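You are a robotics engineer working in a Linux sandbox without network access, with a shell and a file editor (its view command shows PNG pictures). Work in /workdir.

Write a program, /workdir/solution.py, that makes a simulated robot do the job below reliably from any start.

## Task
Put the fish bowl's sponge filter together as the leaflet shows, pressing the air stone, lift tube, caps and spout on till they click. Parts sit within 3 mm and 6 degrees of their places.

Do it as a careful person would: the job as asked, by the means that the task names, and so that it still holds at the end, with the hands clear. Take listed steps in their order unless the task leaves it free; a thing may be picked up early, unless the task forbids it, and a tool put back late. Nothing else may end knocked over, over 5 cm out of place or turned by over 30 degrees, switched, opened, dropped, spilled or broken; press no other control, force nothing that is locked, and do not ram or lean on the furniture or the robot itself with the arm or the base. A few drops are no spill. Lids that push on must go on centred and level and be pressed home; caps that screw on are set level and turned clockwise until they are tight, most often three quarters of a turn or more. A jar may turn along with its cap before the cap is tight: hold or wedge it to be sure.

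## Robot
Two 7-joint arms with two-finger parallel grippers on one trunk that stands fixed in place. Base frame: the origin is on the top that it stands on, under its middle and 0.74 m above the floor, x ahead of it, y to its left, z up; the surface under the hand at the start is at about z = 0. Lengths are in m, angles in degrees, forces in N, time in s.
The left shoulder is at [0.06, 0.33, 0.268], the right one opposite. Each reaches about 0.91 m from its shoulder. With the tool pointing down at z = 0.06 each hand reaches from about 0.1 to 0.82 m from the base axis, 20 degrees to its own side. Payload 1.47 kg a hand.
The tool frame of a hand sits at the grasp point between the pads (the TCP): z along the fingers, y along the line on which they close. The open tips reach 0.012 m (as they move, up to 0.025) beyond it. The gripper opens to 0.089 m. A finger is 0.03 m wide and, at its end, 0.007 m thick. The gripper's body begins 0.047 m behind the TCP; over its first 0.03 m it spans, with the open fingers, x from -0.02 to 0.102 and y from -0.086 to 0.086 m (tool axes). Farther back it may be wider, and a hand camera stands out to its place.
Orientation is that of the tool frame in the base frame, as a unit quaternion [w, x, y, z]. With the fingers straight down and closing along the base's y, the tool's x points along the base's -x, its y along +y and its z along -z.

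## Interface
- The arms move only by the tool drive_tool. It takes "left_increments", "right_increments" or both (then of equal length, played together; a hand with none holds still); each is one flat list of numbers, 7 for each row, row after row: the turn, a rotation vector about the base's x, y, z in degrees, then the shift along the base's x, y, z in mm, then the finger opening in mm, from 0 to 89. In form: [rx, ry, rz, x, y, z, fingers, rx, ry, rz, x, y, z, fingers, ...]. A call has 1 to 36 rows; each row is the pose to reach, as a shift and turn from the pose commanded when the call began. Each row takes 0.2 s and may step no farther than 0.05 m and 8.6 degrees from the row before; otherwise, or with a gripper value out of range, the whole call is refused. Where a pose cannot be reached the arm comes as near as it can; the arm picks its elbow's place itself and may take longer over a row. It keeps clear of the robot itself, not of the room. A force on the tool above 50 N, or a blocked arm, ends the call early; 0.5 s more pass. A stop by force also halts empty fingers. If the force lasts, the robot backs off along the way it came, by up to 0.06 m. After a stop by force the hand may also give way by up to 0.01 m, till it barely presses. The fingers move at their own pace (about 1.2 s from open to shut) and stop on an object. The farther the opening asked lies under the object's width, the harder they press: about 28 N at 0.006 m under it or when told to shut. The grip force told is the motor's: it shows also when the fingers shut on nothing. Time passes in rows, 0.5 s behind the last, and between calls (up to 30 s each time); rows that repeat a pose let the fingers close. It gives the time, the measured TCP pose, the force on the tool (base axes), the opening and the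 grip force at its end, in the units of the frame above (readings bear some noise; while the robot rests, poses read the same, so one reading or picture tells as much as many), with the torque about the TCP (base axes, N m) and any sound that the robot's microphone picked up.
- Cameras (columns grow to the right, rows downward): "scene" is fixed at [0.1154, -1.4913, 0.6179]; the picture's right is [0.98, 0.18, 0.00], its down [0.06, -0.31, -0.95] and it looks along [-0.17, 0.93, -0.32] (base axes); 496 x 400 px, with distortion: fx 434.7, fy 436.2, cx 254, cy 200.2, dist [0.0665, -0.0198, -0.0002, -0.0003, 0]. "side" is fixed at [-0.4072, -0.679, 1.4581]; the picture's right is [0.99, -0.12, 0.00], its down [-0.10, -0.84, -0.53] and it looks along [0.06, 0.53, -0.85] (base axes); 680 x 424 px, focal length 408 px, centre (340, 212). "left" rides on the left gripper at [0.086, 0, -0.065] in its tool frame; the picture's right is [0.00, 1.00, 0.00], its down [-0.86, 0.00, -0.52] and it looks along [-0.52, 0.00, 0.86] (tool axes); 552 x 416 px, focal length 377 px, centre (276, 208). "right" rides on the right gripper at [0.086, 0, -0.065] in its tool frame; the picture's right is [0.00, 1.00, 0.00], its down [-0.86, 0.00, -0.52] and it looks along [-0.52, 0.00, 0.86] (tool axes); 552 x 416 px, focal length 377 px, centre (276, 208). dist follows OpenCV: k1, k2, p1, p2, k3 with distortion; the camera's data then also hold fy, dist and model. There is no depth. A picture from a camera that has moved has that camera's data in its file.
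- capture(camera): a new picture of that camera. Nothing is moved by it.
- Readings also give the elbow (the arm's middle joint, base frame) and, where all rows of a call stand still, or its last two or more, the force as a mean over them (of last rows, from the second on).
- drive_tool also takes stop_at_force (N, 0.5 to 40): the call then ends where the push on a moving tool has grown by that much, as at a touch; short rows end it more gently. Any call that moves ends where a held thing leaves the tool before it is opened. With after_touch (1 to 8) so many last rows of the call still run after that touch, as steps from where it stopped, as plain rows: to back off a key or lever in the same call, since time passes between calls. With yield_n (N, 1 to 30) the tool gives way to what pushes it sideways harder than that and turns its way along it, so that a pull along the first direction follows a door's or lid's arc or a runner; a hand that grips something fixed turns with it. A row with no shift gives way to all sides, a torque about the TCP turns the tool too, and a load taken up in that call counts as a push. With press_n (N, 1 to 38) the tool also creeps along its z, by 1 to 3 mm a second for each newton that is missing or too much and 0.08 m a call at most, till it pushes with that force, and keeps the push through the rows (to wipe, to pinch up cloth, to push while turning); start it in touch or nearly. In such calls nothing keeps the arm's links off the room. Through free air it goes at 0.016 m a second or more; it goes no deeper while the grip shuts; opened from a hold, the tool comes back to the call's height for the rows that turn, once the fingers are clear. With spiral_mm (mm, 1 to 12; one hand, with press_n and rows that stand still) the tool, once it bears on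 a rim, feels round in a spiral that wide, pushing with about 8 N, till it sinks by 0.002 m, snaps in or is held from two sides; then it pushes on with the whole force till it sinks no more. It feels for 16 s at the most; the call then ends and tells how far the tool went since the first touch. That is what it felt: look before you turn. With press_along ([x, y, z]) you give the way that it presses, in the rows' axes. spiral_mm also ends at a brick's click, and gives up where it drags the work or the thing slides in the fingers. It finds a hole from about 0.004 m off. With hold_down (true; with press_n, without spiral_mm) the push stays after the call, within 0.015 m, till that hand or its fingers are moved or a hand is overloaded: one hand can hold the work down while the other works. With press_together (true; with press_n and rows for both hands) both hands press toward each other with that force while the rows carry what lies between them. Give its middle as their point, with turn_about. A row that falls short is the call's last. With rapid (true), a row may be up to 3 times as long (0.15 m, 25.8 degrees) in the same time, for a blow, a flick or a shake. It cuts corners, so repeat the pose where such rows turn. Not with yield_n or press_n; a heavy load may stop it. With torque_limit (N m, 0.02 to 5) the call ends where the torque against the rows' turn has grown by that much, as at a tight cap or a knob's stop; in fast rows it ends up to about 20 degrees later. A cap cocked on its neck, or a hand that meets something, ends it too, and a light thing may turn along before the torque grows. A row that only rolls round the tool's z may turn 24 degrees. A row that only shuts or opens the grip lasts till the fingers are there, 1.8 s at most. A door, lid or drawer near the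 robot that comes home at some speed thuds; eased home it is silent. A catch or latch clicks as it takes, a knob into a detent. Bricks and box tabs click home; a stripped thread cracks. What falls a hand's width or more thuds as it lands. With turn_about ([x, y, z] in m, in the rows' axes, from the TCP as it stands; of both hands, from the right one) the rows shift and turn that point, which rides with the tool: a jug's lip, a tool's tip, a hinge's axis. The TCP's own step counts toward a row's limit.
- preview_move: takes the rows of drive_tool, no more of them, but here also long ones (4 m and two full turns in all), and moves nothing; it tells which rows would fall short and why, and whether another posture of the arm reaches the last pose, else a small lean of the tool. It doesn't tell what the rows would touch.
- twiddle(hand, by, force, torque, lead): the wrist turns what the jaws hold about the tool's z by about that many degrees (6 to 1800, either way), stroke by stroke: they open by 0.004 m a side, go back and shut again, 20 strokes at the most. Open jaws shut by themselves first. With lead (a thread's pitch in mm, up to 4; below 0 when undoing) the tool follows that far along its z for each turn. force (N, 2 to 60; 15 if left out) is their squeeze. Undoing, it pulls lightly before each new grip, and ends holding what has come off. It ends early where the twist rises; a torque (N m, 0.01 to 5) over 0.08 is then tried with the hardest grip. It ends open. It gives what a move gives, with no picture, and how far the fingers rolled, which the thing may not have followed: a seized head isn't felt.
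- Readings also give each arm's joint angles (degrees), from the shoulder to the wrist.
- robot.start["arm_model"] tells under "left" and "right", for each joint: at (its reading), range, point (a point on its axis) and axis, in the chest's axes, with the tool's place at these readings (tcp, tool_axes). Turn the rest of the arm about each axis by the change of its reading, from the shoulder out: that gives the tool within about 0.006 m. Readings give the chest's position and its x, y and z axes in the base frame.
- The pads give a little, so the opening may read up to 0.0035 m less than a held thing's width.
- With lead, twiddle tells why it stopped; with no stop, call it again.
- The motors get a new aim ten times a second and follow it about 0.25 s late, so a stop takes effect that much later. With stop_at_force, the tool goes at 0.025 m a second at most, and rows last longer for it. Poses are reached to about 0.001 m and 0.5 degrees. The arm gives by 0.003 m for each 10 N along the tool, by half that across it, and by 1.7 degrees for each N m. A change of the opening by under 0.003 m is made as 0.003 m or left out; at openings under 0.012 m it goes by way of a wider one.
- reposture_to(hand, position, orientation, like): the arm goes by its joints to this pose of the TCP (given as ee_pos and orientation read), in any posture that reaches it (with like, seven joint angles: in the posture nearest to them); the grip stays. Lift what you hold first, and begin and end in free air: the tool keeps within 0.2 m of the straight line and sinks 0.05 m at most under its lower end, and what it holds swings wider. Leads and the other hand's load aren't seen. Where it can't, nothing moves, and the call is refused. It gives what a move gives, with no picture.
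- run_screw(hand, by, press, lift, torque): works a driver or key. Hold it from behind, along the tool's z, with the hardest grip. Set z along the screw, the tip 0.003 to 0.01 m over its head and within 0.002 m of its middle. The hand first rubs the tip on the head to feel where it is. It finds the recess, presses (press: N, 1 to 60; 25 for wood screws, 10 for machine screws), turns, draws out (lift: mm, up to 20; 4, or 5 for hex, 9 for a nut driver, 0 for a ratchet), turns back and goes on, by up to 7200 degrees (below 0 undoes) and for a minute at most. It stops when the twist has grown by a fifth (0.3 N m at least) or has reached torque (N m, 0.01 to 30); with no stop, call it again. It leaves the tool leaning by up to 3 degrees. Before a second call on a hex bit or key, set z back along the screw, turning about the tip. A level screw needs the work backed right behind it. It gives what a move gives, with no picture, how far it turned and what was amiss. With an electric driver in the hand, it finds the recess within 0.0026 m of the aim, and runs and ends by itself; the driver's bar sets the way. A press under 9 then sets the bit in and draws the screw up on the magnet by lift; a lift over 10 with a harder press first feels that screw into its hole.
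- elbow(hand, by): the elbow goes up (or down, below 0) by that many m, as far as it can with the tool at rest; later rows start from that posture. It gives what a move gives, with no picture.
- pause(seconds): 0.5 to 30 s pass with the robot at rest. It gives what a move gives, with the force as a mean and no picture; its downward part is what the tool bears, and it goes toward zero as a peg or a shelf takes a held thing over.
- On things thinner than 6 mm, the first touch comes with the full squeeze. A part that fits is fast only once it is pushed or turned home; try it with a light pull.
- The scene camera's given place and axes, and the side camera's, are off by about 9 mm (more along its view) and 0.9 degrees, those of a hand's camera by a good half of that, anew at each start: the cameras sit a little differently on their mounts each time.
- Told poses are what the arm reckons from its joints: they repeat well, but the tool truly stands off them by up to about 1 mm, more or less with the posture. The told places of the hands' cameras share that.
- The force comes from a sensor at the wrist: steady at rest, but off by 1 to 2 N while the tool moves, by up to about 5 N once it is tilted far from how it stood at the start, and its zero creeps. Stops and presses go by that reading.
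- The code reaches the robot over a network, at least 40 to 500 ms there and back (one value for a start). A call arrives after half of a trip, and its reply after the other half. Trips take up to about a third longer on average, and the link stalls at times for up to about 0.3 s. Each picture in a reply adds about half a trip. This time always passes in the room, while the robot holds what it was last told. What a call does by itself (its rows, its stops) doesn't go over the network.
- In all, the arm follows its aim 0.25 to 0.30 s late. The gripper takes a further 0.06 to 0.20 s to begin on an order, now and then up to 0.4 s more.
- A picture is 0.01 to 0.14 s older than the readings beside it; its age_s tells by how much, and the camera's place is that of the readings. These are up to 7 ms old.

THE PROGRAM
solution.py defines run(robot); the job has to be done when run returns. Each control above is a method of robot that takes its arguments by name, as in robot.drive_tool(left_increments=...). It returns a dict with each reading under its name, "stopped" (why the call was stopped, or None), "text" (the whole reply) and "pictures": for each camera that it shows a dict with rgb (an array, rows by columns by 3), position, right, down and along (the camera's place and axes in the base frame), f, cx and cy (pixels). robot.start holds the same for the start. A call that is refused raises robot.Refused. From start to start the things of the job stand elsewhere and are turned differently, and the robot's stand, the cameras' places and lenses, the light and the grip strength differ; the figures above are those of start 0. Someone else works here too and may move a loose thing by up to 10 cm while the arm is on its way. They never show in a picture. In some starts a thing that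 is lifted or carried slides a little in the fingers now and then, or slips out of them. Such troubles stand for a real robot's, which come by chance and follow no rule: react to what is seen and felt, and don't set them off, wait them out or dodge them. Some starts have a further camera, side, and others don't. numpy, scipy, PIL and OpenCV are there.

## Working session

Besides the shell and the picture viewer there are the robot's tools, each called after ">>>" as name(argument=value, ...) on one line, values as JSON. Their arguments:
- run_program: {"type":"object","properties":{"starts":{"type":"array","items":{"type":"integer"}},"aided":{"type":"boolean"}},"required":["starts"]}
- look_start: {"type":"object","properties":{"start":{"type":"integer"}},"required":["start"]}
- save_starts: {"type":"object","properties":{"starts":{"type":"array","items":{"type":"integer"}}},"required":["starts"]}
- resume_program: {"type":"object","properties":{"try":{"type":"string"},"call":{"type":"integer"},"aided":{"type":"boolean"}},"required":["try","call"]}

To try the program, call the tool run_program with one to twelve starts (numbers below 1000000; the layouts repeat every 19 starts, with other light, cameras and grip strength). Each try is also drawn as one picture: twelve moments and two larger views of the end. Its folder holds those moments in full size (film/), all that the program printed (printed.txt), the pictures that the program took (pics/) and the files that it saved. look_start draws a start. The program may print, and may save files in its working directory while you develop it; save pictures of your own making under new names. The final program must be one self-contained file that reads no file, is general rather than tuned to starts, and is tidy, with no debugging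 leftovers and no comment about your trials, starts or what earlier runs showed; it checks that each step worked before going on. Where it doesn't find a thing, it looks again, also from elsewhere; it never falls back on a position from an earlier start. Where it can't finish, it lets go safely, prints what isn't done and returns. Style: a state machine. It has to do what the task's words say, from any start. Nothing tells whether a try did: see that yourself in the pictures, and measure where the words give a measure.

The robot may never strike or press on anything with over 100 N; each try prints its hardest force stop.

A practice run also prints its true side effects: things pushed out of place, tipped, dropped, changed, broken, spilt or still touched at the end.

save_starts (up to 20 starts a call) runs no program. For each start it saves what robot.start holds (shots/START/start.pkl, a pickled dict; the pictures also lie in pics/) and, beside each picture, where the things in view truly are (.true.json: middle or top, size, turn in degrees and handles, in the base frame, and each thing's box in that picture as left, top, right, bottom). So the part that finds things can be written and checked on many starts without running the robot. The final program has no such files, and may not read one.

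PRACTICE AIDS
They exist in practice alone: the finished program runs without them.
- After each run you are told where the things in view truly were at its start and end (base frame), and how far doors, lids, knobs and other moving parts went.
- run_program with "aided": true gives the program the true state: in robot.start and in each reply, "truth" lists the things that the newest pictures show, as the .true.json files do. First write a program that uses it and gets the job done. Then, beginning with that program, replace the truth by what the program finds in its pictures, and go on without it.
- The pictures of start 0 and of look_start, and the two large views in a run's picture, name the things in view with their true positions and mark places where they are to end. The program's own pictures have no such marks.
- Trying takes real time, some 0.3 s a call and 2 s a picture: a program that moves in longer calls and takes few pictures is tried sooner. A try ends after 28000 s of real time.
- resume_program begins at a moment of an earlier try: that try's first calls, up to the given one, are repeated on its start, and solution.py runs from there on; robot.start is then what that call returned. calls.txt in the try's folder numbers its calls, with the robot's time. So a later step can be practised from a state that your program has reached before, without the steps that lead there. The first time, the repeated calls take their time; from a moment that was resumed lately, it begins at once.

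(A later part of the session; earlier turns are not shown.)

View /tmp/m.png

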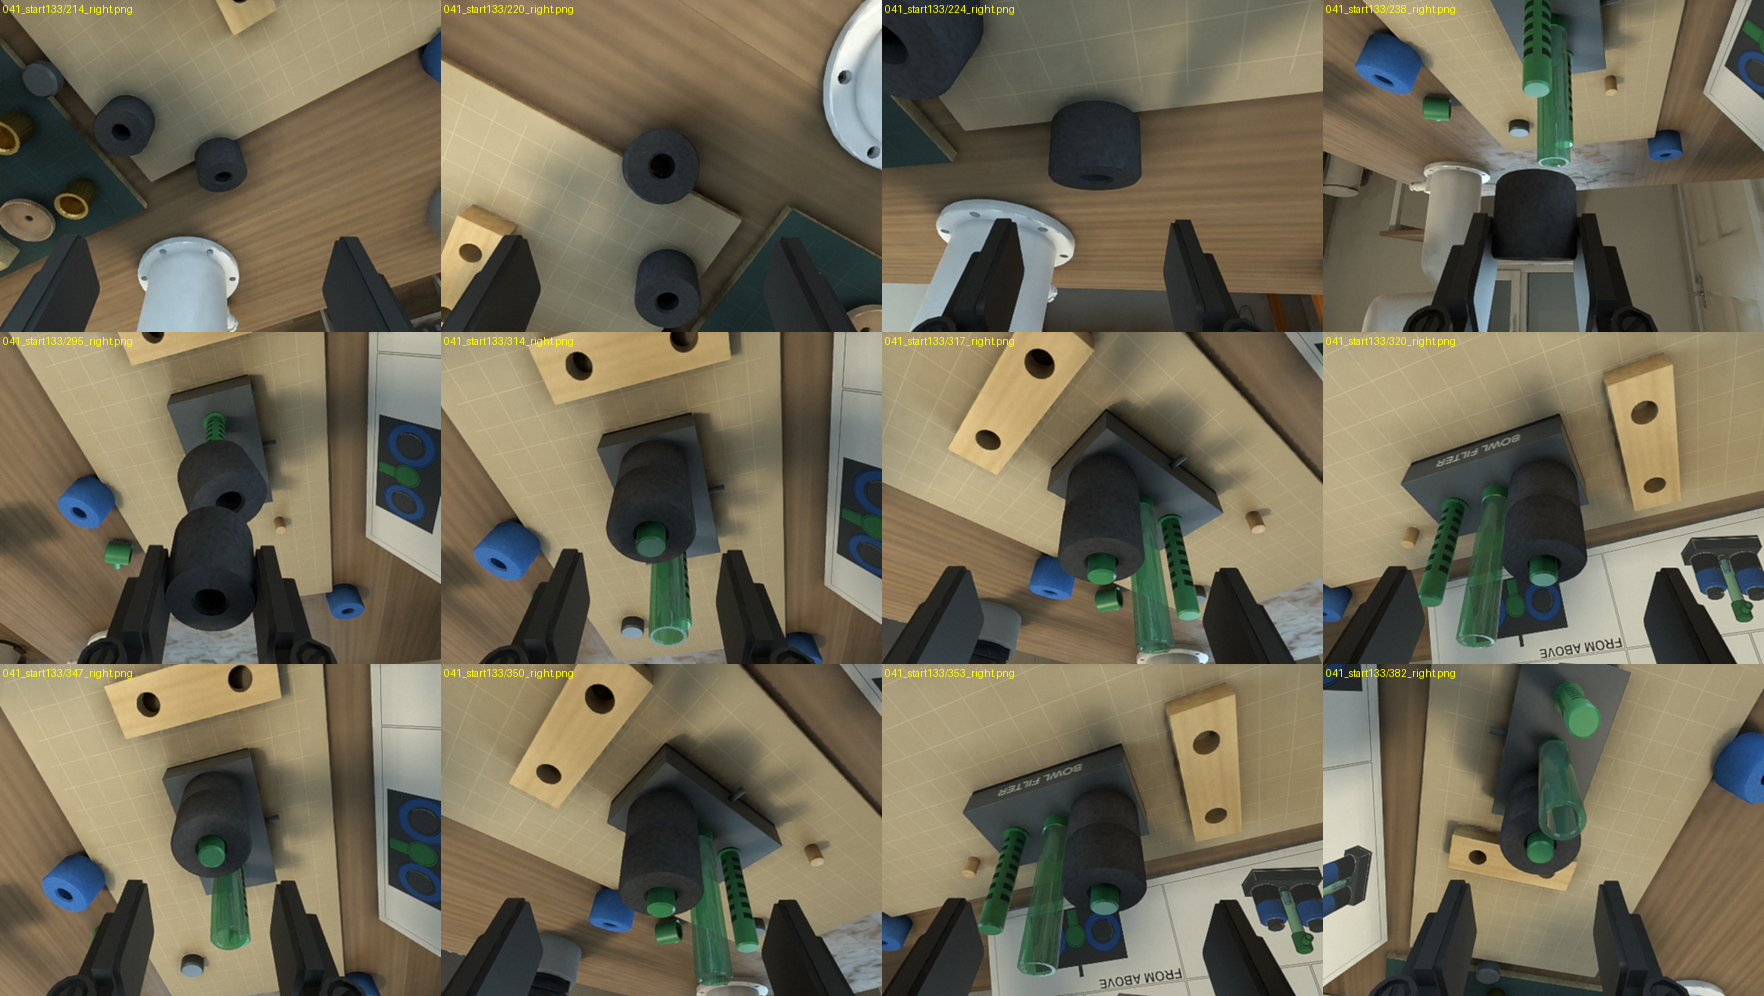

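```bash
cd /workdir && cat src/p3_bench.py
```

```text
# ---------------------------------------------------------------- the workplace

COARSE_RADII = (8, 5, 3, 2)
NEAR_RADII = (14, 9, 5, 3, 2, 2)
FINE_RADII = (5, 3, 2, 2)
WIDE_RADII = (45, 45, 32, 22, 14, 14, 9, 5, 3, 2, 2)


class Bench:
    """What is known of the workplace and of the things on it."""

    def __init__(self, hands):
        self.posts = [Thing(MAST, Pose())] + [Thing(ARM_BASE, Pose(level(hand.chain.shoulder))) for hand in hands]
        self.board = Thing(BOARD, Pose([0.31, 0, 0]))
        self.leaflets, self.neighbours, self.holders = [], [], []
        self.mat = self.ground = self.foot = None
        self.loose, self.pending, self.fitted = [], [], []
        self.sorted_out = False
        self.let_downs = []

    def things(self, but=None):
        """All that can hide a part from a camera."""
        return [thing for thing in self.surroundings + self.assembly if thing is not None and thing is not but]

    def relief(self, but=None):
        return Relief(self.things(but) + self.neighbours, self.ground.heights)

    def grounds(self):
        """What a part may rest on: the ground alone, and the ground with the holders and the foot on it."""
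        props = Relief(self.holders, self.ground.heights)
        if self.foot:
            props.add(FOOT.solids[0], self.foot.pose)
        return [self.ground, props]

    def airspace(self):
        """The relief for ways through the air, with room for what is not known or may have been moved."""
        unknown = 0.22 if self.ground is None else 0.05 if self.sorted_out else 0.115
        return Relief(self.things() + self.pending + self.neighbours, np.full(Relief.SHAPE, unknown, np.float32))

    @property
    def assembly(self):
        return [self.foot] + self.fitted

    @property
    def surroundings(self):
        return self.posts + self.leaflets + self.holders + self.loose

    def find_furniture(self, views):
        """Finds the board, the leaflet behind it and the neighbouring kit's mat beside it."""
        hand = views[0].hand
        hand.tint = views[len(views) // 2].board_tint(self.board)
        bare = plan_view(views, "board", BOARD_TOP)
        contrast = box_sum(bare, 0.22, 0.52) - 0.9 * box_sum(bare, 0.25, 0.55)
        board = Thing(BOARD, Pose(peaks(contrast, 0.1, -1, 1)[0]))
        if fit([board], views, [], spread_of([0.02, 0.02, 0], [0, 0, 5]), NEAR_RADII) < 0.25:
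            raise Trouble("the work board is not to be seen")
        self.board = board
        mat = Thing(MAT, board.pose @ Pose([0, self.mat_edge(views), 0]))
        self.mat, self.ground = mat, Relief([board, mat])
        self.neighbours = [Thing(OTHER_KIT, mat.pose)]
        self.find_leaflet(views)

    def mat_edge(self, views):
        """How far left of the board's middle the mat begins."""
        sides = np.arange(0.26, 0.45, 0.001)
        grid = np.array([[[x, y, BOARD_TOP] for x in np.linspace(-0.09, 0.09, 40)] for y in sides])
        share = plan_view(views, "mat", BOARD_TOP)[Relief.cells(self.board.pose @ grid)].mean(1)
        return sides[np.argmax(share > 0.4)] if share.max() > 0.4 else sides[-1]

    def find_leaflet(self, views):
        """Finds the leaflet by its lower edge: the longest step from dark to bright behind the board."""
        light = plan_view(views, None, LEAFLET_BASE)
        step = np.clip(np.roll(light, -2, 0) - np.roll(light, 2, 0), 0, 0.5) * (np.roll(light, 2, 0) > 0)
        line = np.linspace(-0.21, 0.21, 70)[:, None] * Y
        poses = [self.board.pose @ Pose([x, y, 0], turn(yaw * Z)) for x in np.arange(0.114, 0.2, 0.002)
                 for y in np.arange(-0.12, 0.12, 0.006) for yaw in np.arange(-10.5, 10.6, 0.75)]
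        edges = np.array([pose @ line for pose in poses])
        sharp = np.clip(np.roll(light, -1, 0) - np.roll(light, 1, 0), 0, 0.8)
        pose = poses[int((step + 0.2 * sharp)[Relief.cells(edges)].sum(1).argmax())]
        self.leaflets = [Thing(LEAFLET, pose), Thing(OTHER_LEAFLET, self.mat.pose @ Pose([0.125, 0.02, 0]))]

    def is_by_leaflet(self, thing):
        x, y, _ = (self.leaflets[0].pose.inverse() @ thing.corners).T
        return x.max() > -0.025 and np.abs(y).min() < 0.23

    def follow_board(self, views):
        """Makes the ground agree with close views, for parts that lie by the board's edge."""
        board = Thing(BOARD, self.board.pose)
        fit([board], views, self.things(), spread_of([0.0015, 0.0015, 0], [0, 0, 0.15]), FINE_RADII)
        self.ground = Relief([board, self.mat])

    def in_area(self, place):
        return 0.04 < place[0] < 0.65 and -0.46 < place[1] < self.mat.pose.p[1] + 0.13

    def candidates(self, kind, views, standing=False):
        """Things of a kind that the views show and that are not known yet, each with its worth."""
        others, grounds = self.things(), self.grounds()
        hiding = [thing for thing in others if thing.kind.colour != "board"]
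        if standing:
            chart = np.mean([plan_view(views, kind.colour, z, hiding) for z in (0.04, 0.06, 0.08, 0.1)], axis=0)
            places = peaks(box_sum(chart, 0.012, 0.012), 0.025, 0.45, 5)
        else:
            heights = np.maximum(grounds[-1].heights, BOARD_TOP) + min(kind.radius, kind.length / 2)
            chart = box_sum(plan_view(views, kind.colour, heights, hiding), 1.3 * kind.radius, 1.3 * kind.radius)
            places = blob_middles(chart, 0.3 * kind.radius * kind.length) + peaks(chart, 1.8 * kind.radius, 0.55, 8)
        found, tried = [], []
        for place in filter(self.in_area, places):
            if all(norm(place - other) > 0.5 * kind.radius for other in tried) and len(tried) < 12:
                tried.append(place)
                upright = [resting(kind, np.eye(3), place, self.ground)] * standing
                found.append(locate(kind, place, views, others, grounds, COARSE_RADII, upright, 2 - standing))
        return found

    def doubt(self, thing):
        """A deduction for a find like those that closer looks did not bear out."""
        return 0.1 * sum(other.kind is thing.kind and norm(other.middle - thing.middle) < 0.015
                         for other in self.let_downs)

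    def is_vacant(self, thing):
        return all(norm(level(thing.middle - other.middle)) > 0.8 * max(thing.kind.radius, other.kind.radius)
                   for other in self.loose + self.fitted)

    def find_foot(self, views):
        known, self.foot = self.foot, None
        foot, worth = max(self.candidates(FOOT, views), key=lambda pair: pair[1], default=(None, 0))
        self.foot = foot if worth > 0.45 else known
        if worth <= 0.45:
            raise Trouble("the filter's foot is not to be seen")

    def find_loose(self, views, wanted):
        """Adds the loose parts that the views show, the plainest first, up to the numbers that are wanted."""
        pool = {}
        for kinds, standing in ((TUBES, True), ((COARSE,), False), ((FINE,), False),
                                (TUBES, False), ((SPOUT,), False), ((CAP,), False), ((STONE,), False)):
            for kind in kinds:
                if self.count(kind) < wanted.count(kind):
                    pool.update(self.candidates(kind, views, standing))
            self.adopt(pool, views, wanted, 0.55)
        self.adopt(pool, views, wanted, 0.36)

    def adopt(self, pool, views, wanted, least):
        """Takes the best finds out of a pool of them; those near each are then weighed anew."""
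        while True:
            fitting = [thing for thing, worth in pool.items() if worth - self.doubt(thing) > least
                       and self.count(thing.kind) < wanted.count(thing.kind) and self.is_vacant(thing)]
            if not fitting:
                return
            best = max(fitting, key=lambda thing: pool[thing] - self.doubt(thing))
            self.loose.append(best)
            del pool[best]
            for thing in pool:
                if (norm(thing.middle - best.middle) < thing.kind.length + best.kind.length
                        and self.count(thing.kind) < wanted.count(thing.kind)):
                    pool[thing] = appraise(thing, views, self.things(), self.grounds(), FINE_RADII)

    def face_inlet(self, views):
        """Turns the foot's frame so that its x points along the air inlet."""
        darkness = []
        for side in (1, -1):
            point = self.foot.pose @ [side * 0.04, 0, 0.012]
            facing = [view for view in views if side * (view.camera.p - point) @ self.foot.pose.R[:, 0] > -0.03]
            darkness.append(np.mean([pick(view.share("dark"), view.project(point)[None, None]).item()
                                     for view in facing] or [0.5]))
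        if darkness[1] > darkness[0] + 0.3:
            self.foot.pose = self.foot.pose.turned(180 * Z, self.foot.pose.p)

    def refit_assembly(self, views, hiding=(), shifts=(Pose(),)):
        """Follows the foot, with all that is on it, from guesses at its move. Tells whether it is found."""
        best, found = 0.0, self.assembly

        def attempt(things, shift, reach, turns, radii):
            moved = [Thing(thing.kind, shift @ thing.pose) for thing in things]
            spread = spread_of([reach, reach, 0.001], [0, 0, turns])
            support = fit(moved, views, self.surroundings + list(hiding), spread, radii)
            return (support, moved) if support > best + 0.02 else (best, found)

        for shift, search in itertools.product(shifts, ((0.002, 2, FINE_RADII), (0.004, 3, NEAR_RADII),
                                                        (0.02, 15, WIDE_RADII))):
            if best < 0.75:
                best, found = attempt(self.assembly, shift, *search)
        for way in (X, -X, Y, -Y):
            if 0.3 < best < 0.7:
                best, found = attempt(found, Pose(0.007 * found[0].pose.R @ way), 0.004, 3, COARSE_RADII)
        if best < 0.45:
            return False
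        for thing, new in zip(self.assembly, found):
            thing.pose = new.pose
        return True

    def rise_of(self, things, view):
        """How far fitted things stand above their places in a view."""
        others, found = [other for other in self.things() if other not in things], []
        for rise in (0, 0.005, 0.01, 0.015):
            moved = [Thing(thing.kind, thing.pose.shifted(rise * Z)) for thing in things]
            support = fit(moved, [view], others, spread_of([0.0005, 0.0005, 0.002], [1, 1, 0]), FINE_RADII)
            found.append((support - 0.12 * (rise > 0), moved[0].pose.p[2] - things[0].pose.p[2]))
        return max(found)[1]

    def find_assembly(self, views):
        """Finds the foot with all that is on it, also after it has been moved."""
        if self.refit_assembly(views):
            return
        centre = level(self.foot.pose.p)
        places = peaks(box_sum(plan_view(views, "dark", 0.025), 0.06, 0.08), 0.03, 0.3, 12)
        shifts = [Pose(place - centre).turned(yaw * Z, place) for place in places
                  if norm(place - centre) < 0.15 for yaw in (0, -20, 20, -40, 40, -60, 60)]
        if not self.refit_assembly(views, shifts=shifts):
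            raise Trouble("the filter is not to be seen")

    def could_lean(self, thing):
        """Whether there is a step in the ground, or a neighbour, for a thing to lean on."""
        relief, cells = self.relief(but=thing), Relief.cells(thing.pose @ kind_skin(thing.kind))
        return relief.grown(0.004)[cells].max() - relief.heights[cells].min() > 0.002

    def settle(self, thing):
        """Takes out the tilt and height that a fit leaves on a thing which rests on the ground."""
        axis, most = thing.pose.axis, 7 if self.could_lean(thing) else 22
        for rest in (Z, -Z) + (unit(level(axis)),) * (thing.kind is not STRAINER):
            if angle(axis, rest) < most:
                thing.pose = thing.pose.turned(swing(axis, rest), thing.middle)
        gap = min((ground.gap(thing.corners) for ground in self.grounds()), key=abs)
        if abs(gap) < 0.0035:
            thing.pose = thing.pose.shifted(-gap * Z)

    def free_spots(self, relief):
        """Places on the bare board with the most room round them, those that the arms reach best first."""
        bare = (Relief([self.board]).heights > 0) & (relief.heights < BOARD_TOP + MM)
        room = room_map(~bare)
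        x, y, _ = np.moveaxis(Relief.places(*np.indices(Relief.SHAPE)), -1, 0)
        chart = (np.minimum(room, 0.04) + 0.2 * np.minimum(room_map(relief.heights > 0.05), 0.1)
                 - 0.04 * np.abs(x - 0.34) - 0.02 * np.abs(np.abs(y) - 0.15))
        return peaks((chart * (room > 0.022)).astype(np.float32), 0.08, 0, 6)

    def count(self, kind):
        return sum(thing.kind is kind for thing in self.loose)

    def note_holders(self):
        """The lift tube stands on a peg and the strainers stand in a rack; both stay as obstacles."""
        standing = [thing for thing in self.loose if thing.kind in TUBES and thing.pose.axis[2] > 0.9]
        self.holders = [Thing(PEG, Pose(level(thing.middle) + BOARD_TOP * Z)) for thing in standing
                        if thing.kind is LIFT]
        strainers = [level(thing.middle) for thing in standing if thing.kind is STRAINER]
        if len(strainers) == 2:
            self.holders.append(Thing(RACK, Pose(np.mean(strainers, axis=0) + BOARD_TOP * Z,
                                                 turn(heading(strainers[1] - strainers[0]) * Z))))
```

```bash
cd /workdir && cat dev/hooks.py dev/load.py dev/ed.py; grep -n "^class \|^def \|    def " src/p2_vision.py src/p4_plan.py | sed 's/src\///' | cut -c1-150
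```

```text
# ================= DEV HOOKS
import os, time, pickle, traceback
_LOG=None; _VIEWS=[]; _N=[0]; _JOB=[None]; _DEPTH=[0]; _TRUTH={}
def dbg(*a):
    print(*a,file=_LOG,flush=True)
def _r(v,k=1): return np.round(np.asarray(v,float),k).tolist()
_look=Hand.look
def look(self):
    v=_look(self); v.number=_N[0]; pickle.dump(dict(n=v.number,hand=self.name,width=self.width,ee=self.reading('ee_pos'),quat=self.reading('orientation'),truth=_TRUTH.get('now'),calls=_CALLS[0],state=_JOB[0].state),open('views.pk','ab')); _N[0]+=1; _VIEWS.append(v); return v
Hand.look=look
_call=Rig.call; _CALLS=[0]
DROPS=[]; _RNG=[None]
def call(self,control,**a):
    job=_JOB[0]; h=job.hand; key=h.name+'_increments'; dropped=False
    name=h.load.kind.name.split()[0] if h.load else ''
    if control=='drive_tool' and job.state in('pick','align','set_down') and name in DROPS and len(a)==1 and len(a.get(key,[]))>7*3 and _RNG[0].uniform()<.6:
        DROPS.remove(name); rows=np.reshape(a[key],(-1,7)); k=int(_RNG[0].uniform(*((.7,1) if job.state=='pick' else (.1,.8)))*len(rows))
        rows=np.vstack([rows[:k+1]]+[rows[k:k+1]]*9); rows[k:k+7,6]+=14 if name not in('coarse','fine') else 22; rows[:,6]=np.minimum(rows[:,6],89); a={key:rows.ravel().tolist()}; dropped=True
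    o=_call(self,control,**a); _CALLS[0]+=1
    if dropped: o=dict(o,stopped='practice drop'); dbg('      PRACTICE DROP at',_r(h.pose.p/MM,0))
    if control=='capture' and o.get('truth'): _TRUTH['now']=o['truth']
    if control=='drive_tool':
        h=job.hand; opts={k:v for k,v in a.items() if 'increments' not in k}
        extra=[l for l in o['text'].split('\n') if l and not l.startswith(('time','left_','right_','chest','left j','right j','truth','stops so far'))]
        if job.state in ('thread','press','true_up','push','twist') or extra or opts or (job.state=='pick' and len(a[h.name+'_increments'])==21):
            rows=a[h.name+'_increments']
            dbg('      #%d n%d d%s'%(_CALLS[0],len(rows)//7,_r(rows[-4:-1])),opts or '','p',_r(h.pose.p/MM),'F',_r(h.force),'w%.1f g%.1f'%(h.width/MM,h.reading('grasp_force')),('tip '+str(_r(h.pose@h.load.pose.p/MM))) if h.load and job.state in('thread','press') else '',o.get('heard') or '',' '.join(extra).replace('the force on the tool changed by as much as was asked; the commanded pose now lies on the row\'s line, as far along as the','FORCE')[:150])
    if control=='preview_move' and 'fall short' in o['text']: dbg('      preview',o['text'][o['text'].find('('):][:140])
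    if control=='reposture_to': dbg('      reposture')
    return o
Rig.call=call
_fit=fit
def fit(things,views,*a,**k):
    p0=things[0].pose; m0=things[0].middle; s=_fit(things,views,*a,**k); fr=k.get('frame',np.eye(3))
    if not _DEPTH[0]: dbg('    fit',things[0].kind.name,len(things),'v',[v.number for v in views],'sup %.2f'%s,'d',_r(fr.T@(things[0].middle-m0)/MM),'r',_r(fr.T@turn_vector(things[0].pose.R@p0.R.T)))
    return s
_locate=locate
def locate(*a,**k):
    _DEPTH[0]+=1
    try: t,w=_locate(*a,**k)
    finally: _DEPTH[0]-=1
    if _JOB[0].state=='inspect': dbg('    locate',t.kind.name,_r(t.middle/MM),'tilt %.0f worth %.2f'%(t.tilt,w))
    return t,w
_hollow=hollowness
def hollowness(*a):
    h=_hollow(*a); dbg('    hollow',h and round(h,2)); return h
_overlap=Patch.overlap
def overlap(self,t):
    o=_overlap(self,t)
    if not _DEPTH[0]: dbg('      overlap %s %.2f'%(t.kind.name,o))
    return o
Patch.overlap=overlap
def _draw(job,state):
    for v in _VIEWS:
        im=np.clip(v.image*(v.hand.tint if v.hand.tint is not None else 1),0,255).astype(np.uint8)[...,::-1].copy(); b=job.bench
        things=[t for t in b.loose+b.assembly+[b.board]+b.leaflets[:1] if t is not None]
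        if job.part is not None and job.part not in things: things.append(job.part)
        things+=v.carried
        for t in things:
            if v.shows(v.project(t.corners)).any() or t.kind in(BOARD,LEAFLET):
                for p in v.project(v.outline(t,[o for o in things if o is not t and o.kind is not BOARD])[0]): cv2.circle(im,(int(p[0]*16),int(p[1]*16)),10,(0,0,255),-1,cv2.LINE_AA,4)
        cv2.putText(im,'%d %s'%(v.number,state),(4,16),0,.6,(0,255,255),2); cv2.imwrite('ov/%03d.jpg'%v.number,im,[cv2.IMWRITE_JPEG_QUALITY,92])
    _VIEWS.clear()
import io, zlib, base64
class _P(pickle.Pickler):
    def persistent_id(s,o):
        if isinstance(o,View): return 'None'
        if isinstance(o,Rig): return 'RIG'
        if isinstance(o,(type,Kind)):
            for k,v in list(globals().items()):
                if v is o and (isinstance(o,Kind) or o.__module__==__name__): return k
class _U(pickle.Unpickler):
    def persistent_load(s,k): return None if k=='None' else s.rig if k=='RIG' else globals()[k]
def _snap(job):
    if job.bench.ground is not None: job.bench.ground.charts={}
    b=io.BytesIO(); _P(b).dump(dict(job.__dict__,overview=[],_n=_N[0],_c=_CALLS[0],_sounds=job.rig.sounds,_readings={k:v for k,v in job.rig.readings.items() if k not in('pictures','truth','text')})); return zlib.compress(b.getvalue())
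def restore(blob,robot):
    job=Job.__new__(Job); rig=Rig.__new__(Rig); rig.robot=robot; u=_U(io.BytesIO(zlib.decompress(blob))); u.rig=rig; job.__dict__.update(u.load())
    job.__dict__.setdefault('nudges',0); rig.sounds=job._sounds; rig.readings=job._readings; _N[0]=job._n; _CALLS[0]=job._c; _JOB[0]=job; return job
def _wrap(name):
    f=getattr(Job,name)
    def g(self):
        self.state=name; t0=time.process_time(); dbg('%s  [t %.0f call %d pic %d %s]'%(name.upper(),self.rig.readings['time'],_CALLS[0],_N[0],self.hand.name),self.seat.kind.name if self.seat else '')
        if name not in('choose','plan'): open('states/%04d_%s.pk'%(_CALLS[0],name),'wb').write(_snap(self))
        if name=='choose' and len(self.bench.fitted)>=STOP: return State.DONE
        try: return f(self)
        except Trouble as e: dbg('  TROUBLE',e); raise
        except Exception: dbg(traceback.format_exc()); raise
        finally:
            if name=='plan' and self.course:
                p=self.course; g=p.grasp; tl=p.goal.pose@g.held.pose.inverse()
                dbg('    plan %s %s cost %.1f g%.1f w%.0f+%.0f lean %.0f/%.0f yaw %.0f/%.0f fall %.0f held %s cpu %.1f'%(p.hand.name,'SEAT' if p.goal.seat else 'rest%s%d'%(_r(p.goal.pose.p[:2],2),angle(p.goal.pose.axis,Z)),p.cost,g.cost,g.width/MM,(g.opening-g.width)/MM,lean(g.tool),lean(tl),lean_and_yaw(g.tool.R)[1],lean_and_yaw(tl.R)[1],p.fall/MM,_r(g.held.middle/MM),time.process_time()-t0))
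            if name=='sort_out': dbg('    loose',[(t.kind.name[:6],_r(t.middle[:2],2)) for t in self.bench.loose])
            if name=='align' and self.target is not None and self.hand.load: dbg('    target',_r(self.target.p/MM),'held mid',_r(self.hand.pose@self.hand.load.middle/MM))
            if name in('align','check','inspect','set_down') and self.seat and 'now' in _TRUTH:
                key=self.seat.kind.name.split()[0]; dbg('    truth',[(_r(np.array(t['centre'])/MM,0),t['tilt'],t['yaw']) for t in _TRUTH['now'] if key in t['name'] and (key!='strainer' or 'tube' in t['name'])])
            _draw(self,name)
            pickle.dump(dict(state=name,calls=_CALLS[0],mounts=[(h.mount.p,h.mount.R,h.tint) for h in self.hands]),open('last.pkl','wb'))
    setattr(Job,name,g)
for _s in State:
    if _s is not State.DONE: _wrap(_s.name.lower())
RESUME=None
def run(robot):
    global _LOG
    _LOG=open('log.txt','w'); os.makedirs('ov',exist_ok=True); os.makedirs('states',exist_ok=True); _N[0]=_CALLS[0]=0
    _RNG[0]=np.random.default_rng(int(np.asarray(robot.start['pictures']['left']['rgb']).sum())+len(DROPS)) if 'pictures' in robot.start and robot.start['pictures'] else np.random.default_rng(1)
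    if RESUME: job=restore(base64.b64decode(RESUME),robot); first=State[job.state.upper()]; job.setbacks=0
    else: job=Job(robot); _JOB[0]=job; job.state=''; first=State.SURVEY
    job.MOST_SETBACKS=int(SETBACKS); job.run(first); dbg('END t %.0f calls %d pics %d setbacks %d cpu %.0f'%(job.rig.readings['time'],_CALLS[0],_N[0],job.setbacks,time.process_time()))
import sys,os,glob,types,pickle
os.environ.setdefault('OMP_NUM_THREADS','1')
exec(open('/workdir/solution.py').read())
_LOG=open('/dev/null','w')
_st=pickle.load(open(sorted(glob.glob('/workdir/shots/*/start.pkl'))[0],'rb'))
def snap(run,call):
    f=sorted(glob.glob(f'/workdir/runs/{run}/states/{call:04d}_*.pk'))[-1]
    return restore(open(f,'rb').read(),types.SimpleNamespace(start=_st))
def sub(f,a,b,n=1):
    f='/workdir/'+f; s=open(f).read(); assert s.count(a)>=1,(f,a); assert n==0 or s.count(a)==1,('many',f,a); open(f,'w').write(s.replace(a,b))
def cut(f,a,b,new):
    """replace from the start of a up to the start of b"""
    f='/workdir/'+f; s=open(f).read(); i=s.index(a); j=s.index(b,i) if b else len(s); open(f,'w').write(s[:i]+new+s[j:])
G,M,V,B,P,J=['src/p%s.py'%n for n in('0_geometry','1_motion','2_vision','3_bench','4_plan','5_job')]
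H='dev/hooks.py'
p2_vision.py:18:def camera_pose(picture):
p2_vision.py:23:def pick(image, pixels, method=cv2.INTER_LINEAR):
p2_vision.py:29:def cut_off(corners, least):
p2_vision.py:37:class View:
p2_vision.py:40:    def __init__(self, picture, hand):
p2_vision.py:53:    def camera(self):
p2_vision.py:56:    def project(self, points):
p2_vision.py:60:    def rays(self, pixels):
p2_vision.py:63:    def shows(self, pixels, border=3):
p2_vision.py:66:    def board_tint(self, board):
p2_vision.py:75:    def labels(self):
p2_vision.py:82:    def share(self, colour):
p2_vision.py:89:    def mask(self, things, grow=0):
p2_vision.py:100:    def blind(self, colour, things, grow):
p2_vision.py:107:    def depths(self, rays, things):
p2_vision.py:122:    def contour(self, corners, spacing):
p2_vision.py:136:    def outline(self, thing, others):
p2_vision.py:156:    def edges(self, pixels, normals, outer, colour, radius):
p2_vision.py:173:def fit(things, views, others, spread, radii, frame=np.eye(3), calibrate=False):
p2_vision.py:222:def spread_of(shift, degrees):
p2_vision.py:226:class Patch:
p2_vision.py:229:    def __init__(self, kind, middle, views, others):
p2_vision.py:242:    def overlap(self, thing):
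p2_vision.py:252:def resting(kind, axes, place, ground):
p2_vision.py:259:def attitudes(kind):
p2_vision.py:271:def fallen_tubes(kind, place, views, others, props):
p2_vision.py:287:def guesses_at(kind, place, views, others, grounds):
p2_vision.py:296:def differ(a, b):
p2_vision.py:305:def appraise(thing, views, others, grounds, radii):
p2_vision.py:314:def locate(kind, place, views, others, grounds, radii, guesses=(), tries=7):
p2_vision.py:323:def marking(thing, views):
p2_vision.py:336:def hollowness(thing, views):
p2_vision.py:352:def plan_view(views, colour, height, hiding=()):
p2_vision.py:365:def box_sum(chart, length, breadth):
p2_vision.py:370:def room_map(taken):
p2_vision.py:375:def peaks(chart, apart, least, most):
p2_vision.py:385:def blob_middles(chart, least_area):
p4_plan.py:8:class Purchase:
p4_plan.py:21:class Grasp:
p4_plan.py:31:class Goal:
p4_plan.py:40:class Plan:
p4_plan.py:48:def lean(tool):
p4_plan.py:52:def way_out(tool):
p4_plan.py:57:def is_hidden(target, eye, things):
p4_plan.py:67:def purchases(part):
p4_plan.py:96:def lean_cost(degrees):
p4_plan.py:100:def approaches(part, slope):
p4_plan.py:117:class Planner:
p4_plan.py:120:    def __init__(self, bench, hands, active, part=None, shunned=(), lays=0):
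p4_plan.py:126:    def effort(self, hand, tool, rise=0.05):
p4_plan.py:133:    def posture(self, hand, tool):
p4_plan.py:149:    def reluctance(self, tool):
p4_plan.py:154:    def shortfall(self, tool, opening):
p4_plan.py:160:    def crowding(self, tool, opening):
p4_plan.py:167:    def grasp(self, kind, purchase, axes):
p4_plan.py:196:    def blindness(self, hand, grasp, goal):
p4_plan.py:206:    def placing(self, hand, grasp, goals, limit):
p4_plan.py:227:    def cheapest(self, part, goals, limit=Plan.cost, slope=0.6):
p4_plan.py:252:    def seat_goals(self, seat):
p4_plan.py:257:    def goals_on(self, spot, kind, groups, following):
p4_plan.py:268:    def rest_goals(self, kind, seat=None, inverted=False):
p4_plan.py:282:    def makeshift_goals(self, held):
p4_plan.py:291:    def removal(self):
p4_plan.py:298:    def plan(self, seat, lay_anew=False):
p4_plan.py:309:    def shoves(self):
p4_plan.py:323:    def nudge(self):
p4_plan.py:348:    def leaflet_stroke(self, part):
p4_plan.py:366:    def viewpoints(self, hand, target, bearings, slants, distances):
```

```bash
cd /workdir && sed -n 170,322p src/p2_vision.py; grep -n "class Seat" -A48 src/p0_geometry.py; grep -n "^[A-Z_]* = Kind\|^[A-Z_]* = " src/p0_geometry.py | cut -c1-170
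```

```text
                score.max(1) > 0.3)


def fit(things, views, others, spread, radii, frame=np.eye(3), calibrate=False):
    """Moves things as one till their edges lie on those in the views. Tells what share then do.

    The spread says how far off their pose may be, along and about the frame's axes. The edges are
    sought within each of the radii (pixels) in turn. Calibrating also corrects the camera's mount,
    with the fingers as a further mark.
    """
    hand, count = views[0].hand, 12 + 2 * len(views)
    slack = np.r_[spread[:3], np.radians(spread[3:]), np.repeat([0.012, 0.01], 3) * calibrate,
                  np.full(count - 12, 0.7 if len(views) > 1 else 0)] + 1e-7
    total, support = np.zeros(count), 0.0
    for radius in radii:
        slopes, misses, seen, pivot = [], [], 0, things[0].middle
        for k, view in enumerate(views):
            for figure in things + [view.fingers] * calibrate:
                moves = figure is not view.fingers
                hiding = [other for other in others + things + view.carried if other is not figure] * moves
                points, normals, outer = view.outline(figure, hiding)
                if len(points) < 5:
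                    continue
                pixels = view.project(points) + total[12 + 2 * k:14 + 2 * k] * moves
                miss, found = view.edges(pixels, normals, outer, figure.kind.colour, radius)
                found &= outer | (radius < 10)
                local = view.camera.inverse() @ points
                pull = np.c_[normals, -(normals * local[:, :2]).sum(1) / local[:, 2]] * view.focal / local[:, 2:]
                push = pull @ view.camera.R.T * moves
                rows = np.zeros((len(points), count))
                rows[:, :12] = np.c_[push @ frame, np.cross(points - pivot, push) @ frame,
                                     -pull, -np.cross(local, pull)]
                rows[:, 12 + 2 * k:14 + 2 * k] = normals * moves
                slopes.append(rows[found] * slack)
                misses.append(miss[found])
                seen += len(points)
        if not slopes:
            return 0.0
        slopes, misses, step = np.vstack(slopes), np.concatenate(misses), np.zeros(count)
        for width in (0.7 * radius, 0.4 * radius, 0.3 * radius):
            weighted = slopes.T / (1 + ((misses - slopes @ step) / width) ** 2) / max(1.0, width) ** 2
            step = np.linalg.solve(weighted @ slopes + np.eye(count), weighted @ misses - total / slack)
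        support = float((np.abs(misses - slopes @ step) < 0.9).sum() / seen)
        step *= slack
        total += step
        for thing in things:
            thing.pose = thing.pose.turned(frame @ np.degrees(step[3:6]), pivot).shifted(frame @ step[:3])
        if calibrate:
            hand.mount = hand.mount @ Pose(step[6:9], turn(np.degrees(step[9:12])))
    return support


def spread_of(shift, degrees):
    return np.r_[np.broadcast_to(shift, 3), np.broadcast_to(degrees, 3)].astype(float)


class Patch:
    """The pixels round a place in some views, to weigh guesses at how a thing lies there."""

    def __init__(self, kind, middle, views, others):
        self.parts = []
        reach = np.linalg.norm(kind.corners - kind.middle, axis=1).max() + 0.008
        for view in views:
            distance = norm(middle - view.camera.p)
            hiding = [other for other in others if other.kind.colour in ALIKE.get(kind.colour, (kind.colour,))
                      or (other.kind.colour != "board" and norm(other.middle - view.camera.p) < distance)]
            disc = np.zeros(view.image.shape[:2], np.uint8)
            cv2.circle(disc, view.project(middle).round().astype(int).tolist(),
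                       int(1.1 * view.focal * reach / distance), 1, -1)
            valid = np.flatnonzero((disc > 0) & ~view.blind(kind.colour, hiding, 5))
            self.parts.append((view, valid, view.share(kind.colour).ravel()[valid]))

    def overlap(self, thing):
        """The pixels that both the guess and the colour cover, over those that either does."""
        both, either = 0.0, 30.0
        for view, valid, share in self.parts:
            covered = view.mask([thing]).ravel()[valid]
            both += share[covered].sum()
            either += covered.sum() + share[~covered].sum()
        return float(both / either)


def resting(kind, axes, place, ground):
    """A thing that lies on the ground in this attitude, its middle over the place."""
    thing = Thing(kind, Pose(level(place) - level(axes @ kind.middle), axes))
    thing.pose = thing.pose.shifted(-ground.gap(thing.corners) * Z)
    return thing


def attitudes(kind):
    """The ways that a thing other than a tube may stand or lie."""
    if kind is FOOT:
        return [turn(yaw * Z) for yaw in range(-90, 90, 10)]
    spins = range(0, 360, 30) if kind is SPOUT else [0]
    rolls = (SPOUT_ROLL, -SPOUT_ROLL) if kind is SPOUT else [0]
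    upright = [turn(spin * Z) @ turn(flip * X) for spin in spins for flip in ((0, 180) if kind is SPOUT else [0])]
    lying = [turn(yaw * Z) @ turn(90 * Y) @ turn(roll * Z) for yaw in range(0, 360, 20) for roll in rolls]
    tipped = [turn(30 * toward(yaw)) for yaw in range(0, 360, 60)] if kind in (CAP, COARSE, FINE) else []
    return upright + lying + tipped


def fallen_tubes(kind, place, views, others, props):
    """Ways that a tube may lie or lean near a place, those first whose axis runs best along its colour."""
    shifts = np.array(list(itertools.product(*[np.arange(-0.03, 0.031, 0.005)] * 2, [0])))
    ways = np.array([unit(toward(yaw) + slope * Z) for yaw in range(0, 360, 6) for slope in (0, 0.2, 0.4, 0.7)])
    marks = np.linspace(-0.5, 0.5, 13)[:, None] * kind.length
    lines = (level(place) + shifts[:, None, None] + ways[:, None] * marks).reshape(-1, len(marks), 3)
    lines[..., 2] += kind.radius - props.gaps(lines, [0.004])[0][:, None]
    scores = np.zeros(len(lines))
    for view in views:
        share = np.where(view.blind(kind.colour, [other for other in others if other.kind.colour != "board"], 5),
                         0.3, view.share(kind.colour)).astype(np.float32)
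        share = cv2.GaussianBlur(share, (0, 0), 0.6 * kind.radius * view.focal / norm(place - view.camera.p))
        scores += pick(share, view.project(lines).reshape(len(shifts), -1, 2)).reshape(lines.shape[:2]).mean(1)
    return [Thing(kind, Pose(line[0], turn(swing(Z, line[-1] - line[0])))) for line in lines[np.argsort(-scores)[:400]]]


def guesses_at(kind, place, views, others, grounds):
    """Ways that a thing may rest at a place, the likeliest first."""
    if kind in TUBES:
        return fallen_tubes(kind, place, views, others, grounds[-1])
    starts = [resting(kind, axes, place, ground) for ground in grounds for axes in attitudes(kind)]
    patch = Patch(kind, np.mean([start.middle for start in starts], axis=0), views, others)
    return sorted(starts, key=patch.overlap, reverse=True)


def differ(a, b):
    """Whether two guesses at a thing lie too far apart to end in the same fit."""
    degrees = angle(a.pose.axis, b.pose.axis)
    if a.kind in TUBES:
        return min(degrees, 180 - degrees) > 14 or norm(a.middle - b.middle) > 0.012
    return (degrees > 25 or abs(a.middle[2] - b.middle[2]) > 0.01
            or (a.kind in (SPOUT, FOOT) and angle(a.pose.R[:, 0], b.pose.R[:, 0]) > 50))


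def appraise(thing, views, others, grounds, radii):
    """Fits a guess to the views. Tells from 0 to 1 how well it then explains them and rests on something."""
    kind = thing.kind
    support = fit([thing], views, others, spread_of([0.02, 0.02, 0.004], [1, 1, 25] if kind is FOOT else 25), radii)
    afloat = max(0.0, min(abs(ground.gap(thing.pose @ kind_skin(kind))) for ground in grounds) - 0.004) / 0.05
    askew = 0.06 * (7 < thing.tilt % 90 < 83)
    return Patch(kind, thing.middle, views, others).overlap(thing) * (0.5 + 0.5 * support) - afloat - askew


def locate(kind, place, views, others, grounds, radii, guesses=(), tries=7):
    """The best fit of a thing near a place, with its worth."""
    chosen = [Thing(kind, guess.pose) for guess in guesses]
    for start in guesses_at(kind, place, views, others, grounds) if len(chosen) < tries else []:
        if len(chosen) < tries and all(differ(start, other) for other in chosen):
            chosen.append(start)
    return max(((thing, appraise(thing, views, others, grounds, radii)) for thing in chosen), key=lambda pair: pair[1])


268:class Seat:
269-    """A part's place, with the heights over the foot's underside where it ends and where it goes on."""
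270-    kind: Kind
271-    side: int
272-    height: float
273-    entry: float
274-    goes_on: Kind
275-    part: Thing = None
276-
277-    @property
278-    def depth(self):
279-        return self.entry - self.height
280-
281-    @property
282-    def hover(self):
283-        """The height over its place at which the part leaves the seat in view."""
284-        return self.depth + 2 * self.kind.radius + 0.006
285-
286-    def pose(self, foot):
287-        """The part's x, which is the spout's nozzle, points away from the foot's air inlet."""
288-        return foot.pose @ Pose([0, self.side * HOLE_Y, self.height], turn(180 * Z))
289-
290-
291-def leaflet_steps():
292-    pairs = [(STRAINER, 0.006, 0.024, FOOT), (COARSE, 0.026, 0.097, STRAINER),
293-             (FINE, 0.057, 0.097, STRAINER), (CAP, 0.089, 0.097, STRAINER)]
294-    return ([Seat(STONE, 0, 0.032, 0.038, FOOT), Seat(LIFT, 0, 0.024, 0.0545, FOOT)]
295-            + [Seat(kind, side, *rest) for kind, *rest in pairs for side in (1, -1)]
296-            + [Seat(SPOUT, 0, 0.114, 0.122, LIFT)])
297-
298-
299-# ---------------------------------------------------------------- the gripper's shape
300-
301-def tip_reach(width):
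302-    """How far the finger tips stand out beyond the TCP at this opening."""
303-    return float(np.sqrt(0.055 ** 2 - (width / 2 - 0.008935) ** 2) - 0.030039)
304-
305-
306-@lru_cache(maxsize=None)
307-def finger_solids(width_mm):
308-    """Each finger's pad, plate and backing."""
309-    tip, half = tip_reach(width_mm * MM) / MM, width_mm / 2
310-    layers = [([(15, -42), (15, -3.7), (12.5, -1.2)], 0, 2), ([(14, -42), (14, -0.8)], 2, 8),
311-              ([(7, -44), (7, -12.5)], 2, 14.6)]
312-    return [prism([(front * x, tip + z) for x, z in outline for front in (-1, 1)], 1,
313-                  (side * (half + inner), side * (half + outer)))
314-            for outline, inner, outer in layers for side in (-1, 1)]
315-
316-
18:MM = 0.001
20:TOOL_DOWN = np.diag([-1.0, 1.0, -1.0])
226:BOARD_TOP = 0.009
227:HOLE_Y = 0.034
229:SPOUT_ROLL = 77.5
230:FOOT = Kind("foot", "dark",
236:STONE = Kind("air stone", "pale", [drum((5, 0), (5, 21.5), (4, 22.5))], 0.005, 0.0225,
238:LIFT = Kind("lift tube", "clear", [drum((9.2, 10), (9.2, 98)), drum((9.8, 0), (9.8, 10))], 0.0092, 0.098,
240:STRAINER = Kind("strainer tube", "green",
243:COARSE = sponge("coarse sponge", "dark")
244:FINE = sponge("fine sponge", "blue")
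245:CAP = Kind("cap", "dark", [drum((13.4, 0), (13.4, 11.3), (11.7, 13))], 0.0134, 0.013,
247:SPOUT = Kind("spout", "green",
250:TUBES = (LIFT, STRAINER)
251:SPONGES = (COARSE, FINE)
253:BOARD = Kind("board", "board", [block((-110, 110), (-260, 260), (0, 9))])
254:RACK = Kind("rack", "board", [block((-52, 52), (-17, 17), (0, 18))])
255:PEG = Kind("peg", "board", [drum((7, 0), (7, 15))])
256:MAT = Kind("mat", "mat", [block((-110, 110), (0, 500), (0, 9))])
257:LEAFLET_BASE = 0.007
258:LEAFLET_SIDE = [(0, 0), (0, 8), (148, 265), (193, 265), (193, 0)]
259:LEAFLET = Kind("leaflet", "paper", [prism(LEAFLET_SIDE, 1, (-210, 210))])
260:OTHER_LEAFLET = Kind("other leaflet", "paper", [prism(LEAFLET_SIDE, 1, (0, 600))])
261:OTHER_KIT = Kind("other kit", "mat", [prism([(20, 0), (20, 46), (130, 46), (130, 0)], 0, (-110, 110)),
263:MAST = Kind("mast", "dark", [drum((68, 0), (68, 1000))])
264:ARM_BASE = Kind("arm base", "paper", [drum((70, 0), (70, 1000))])
```

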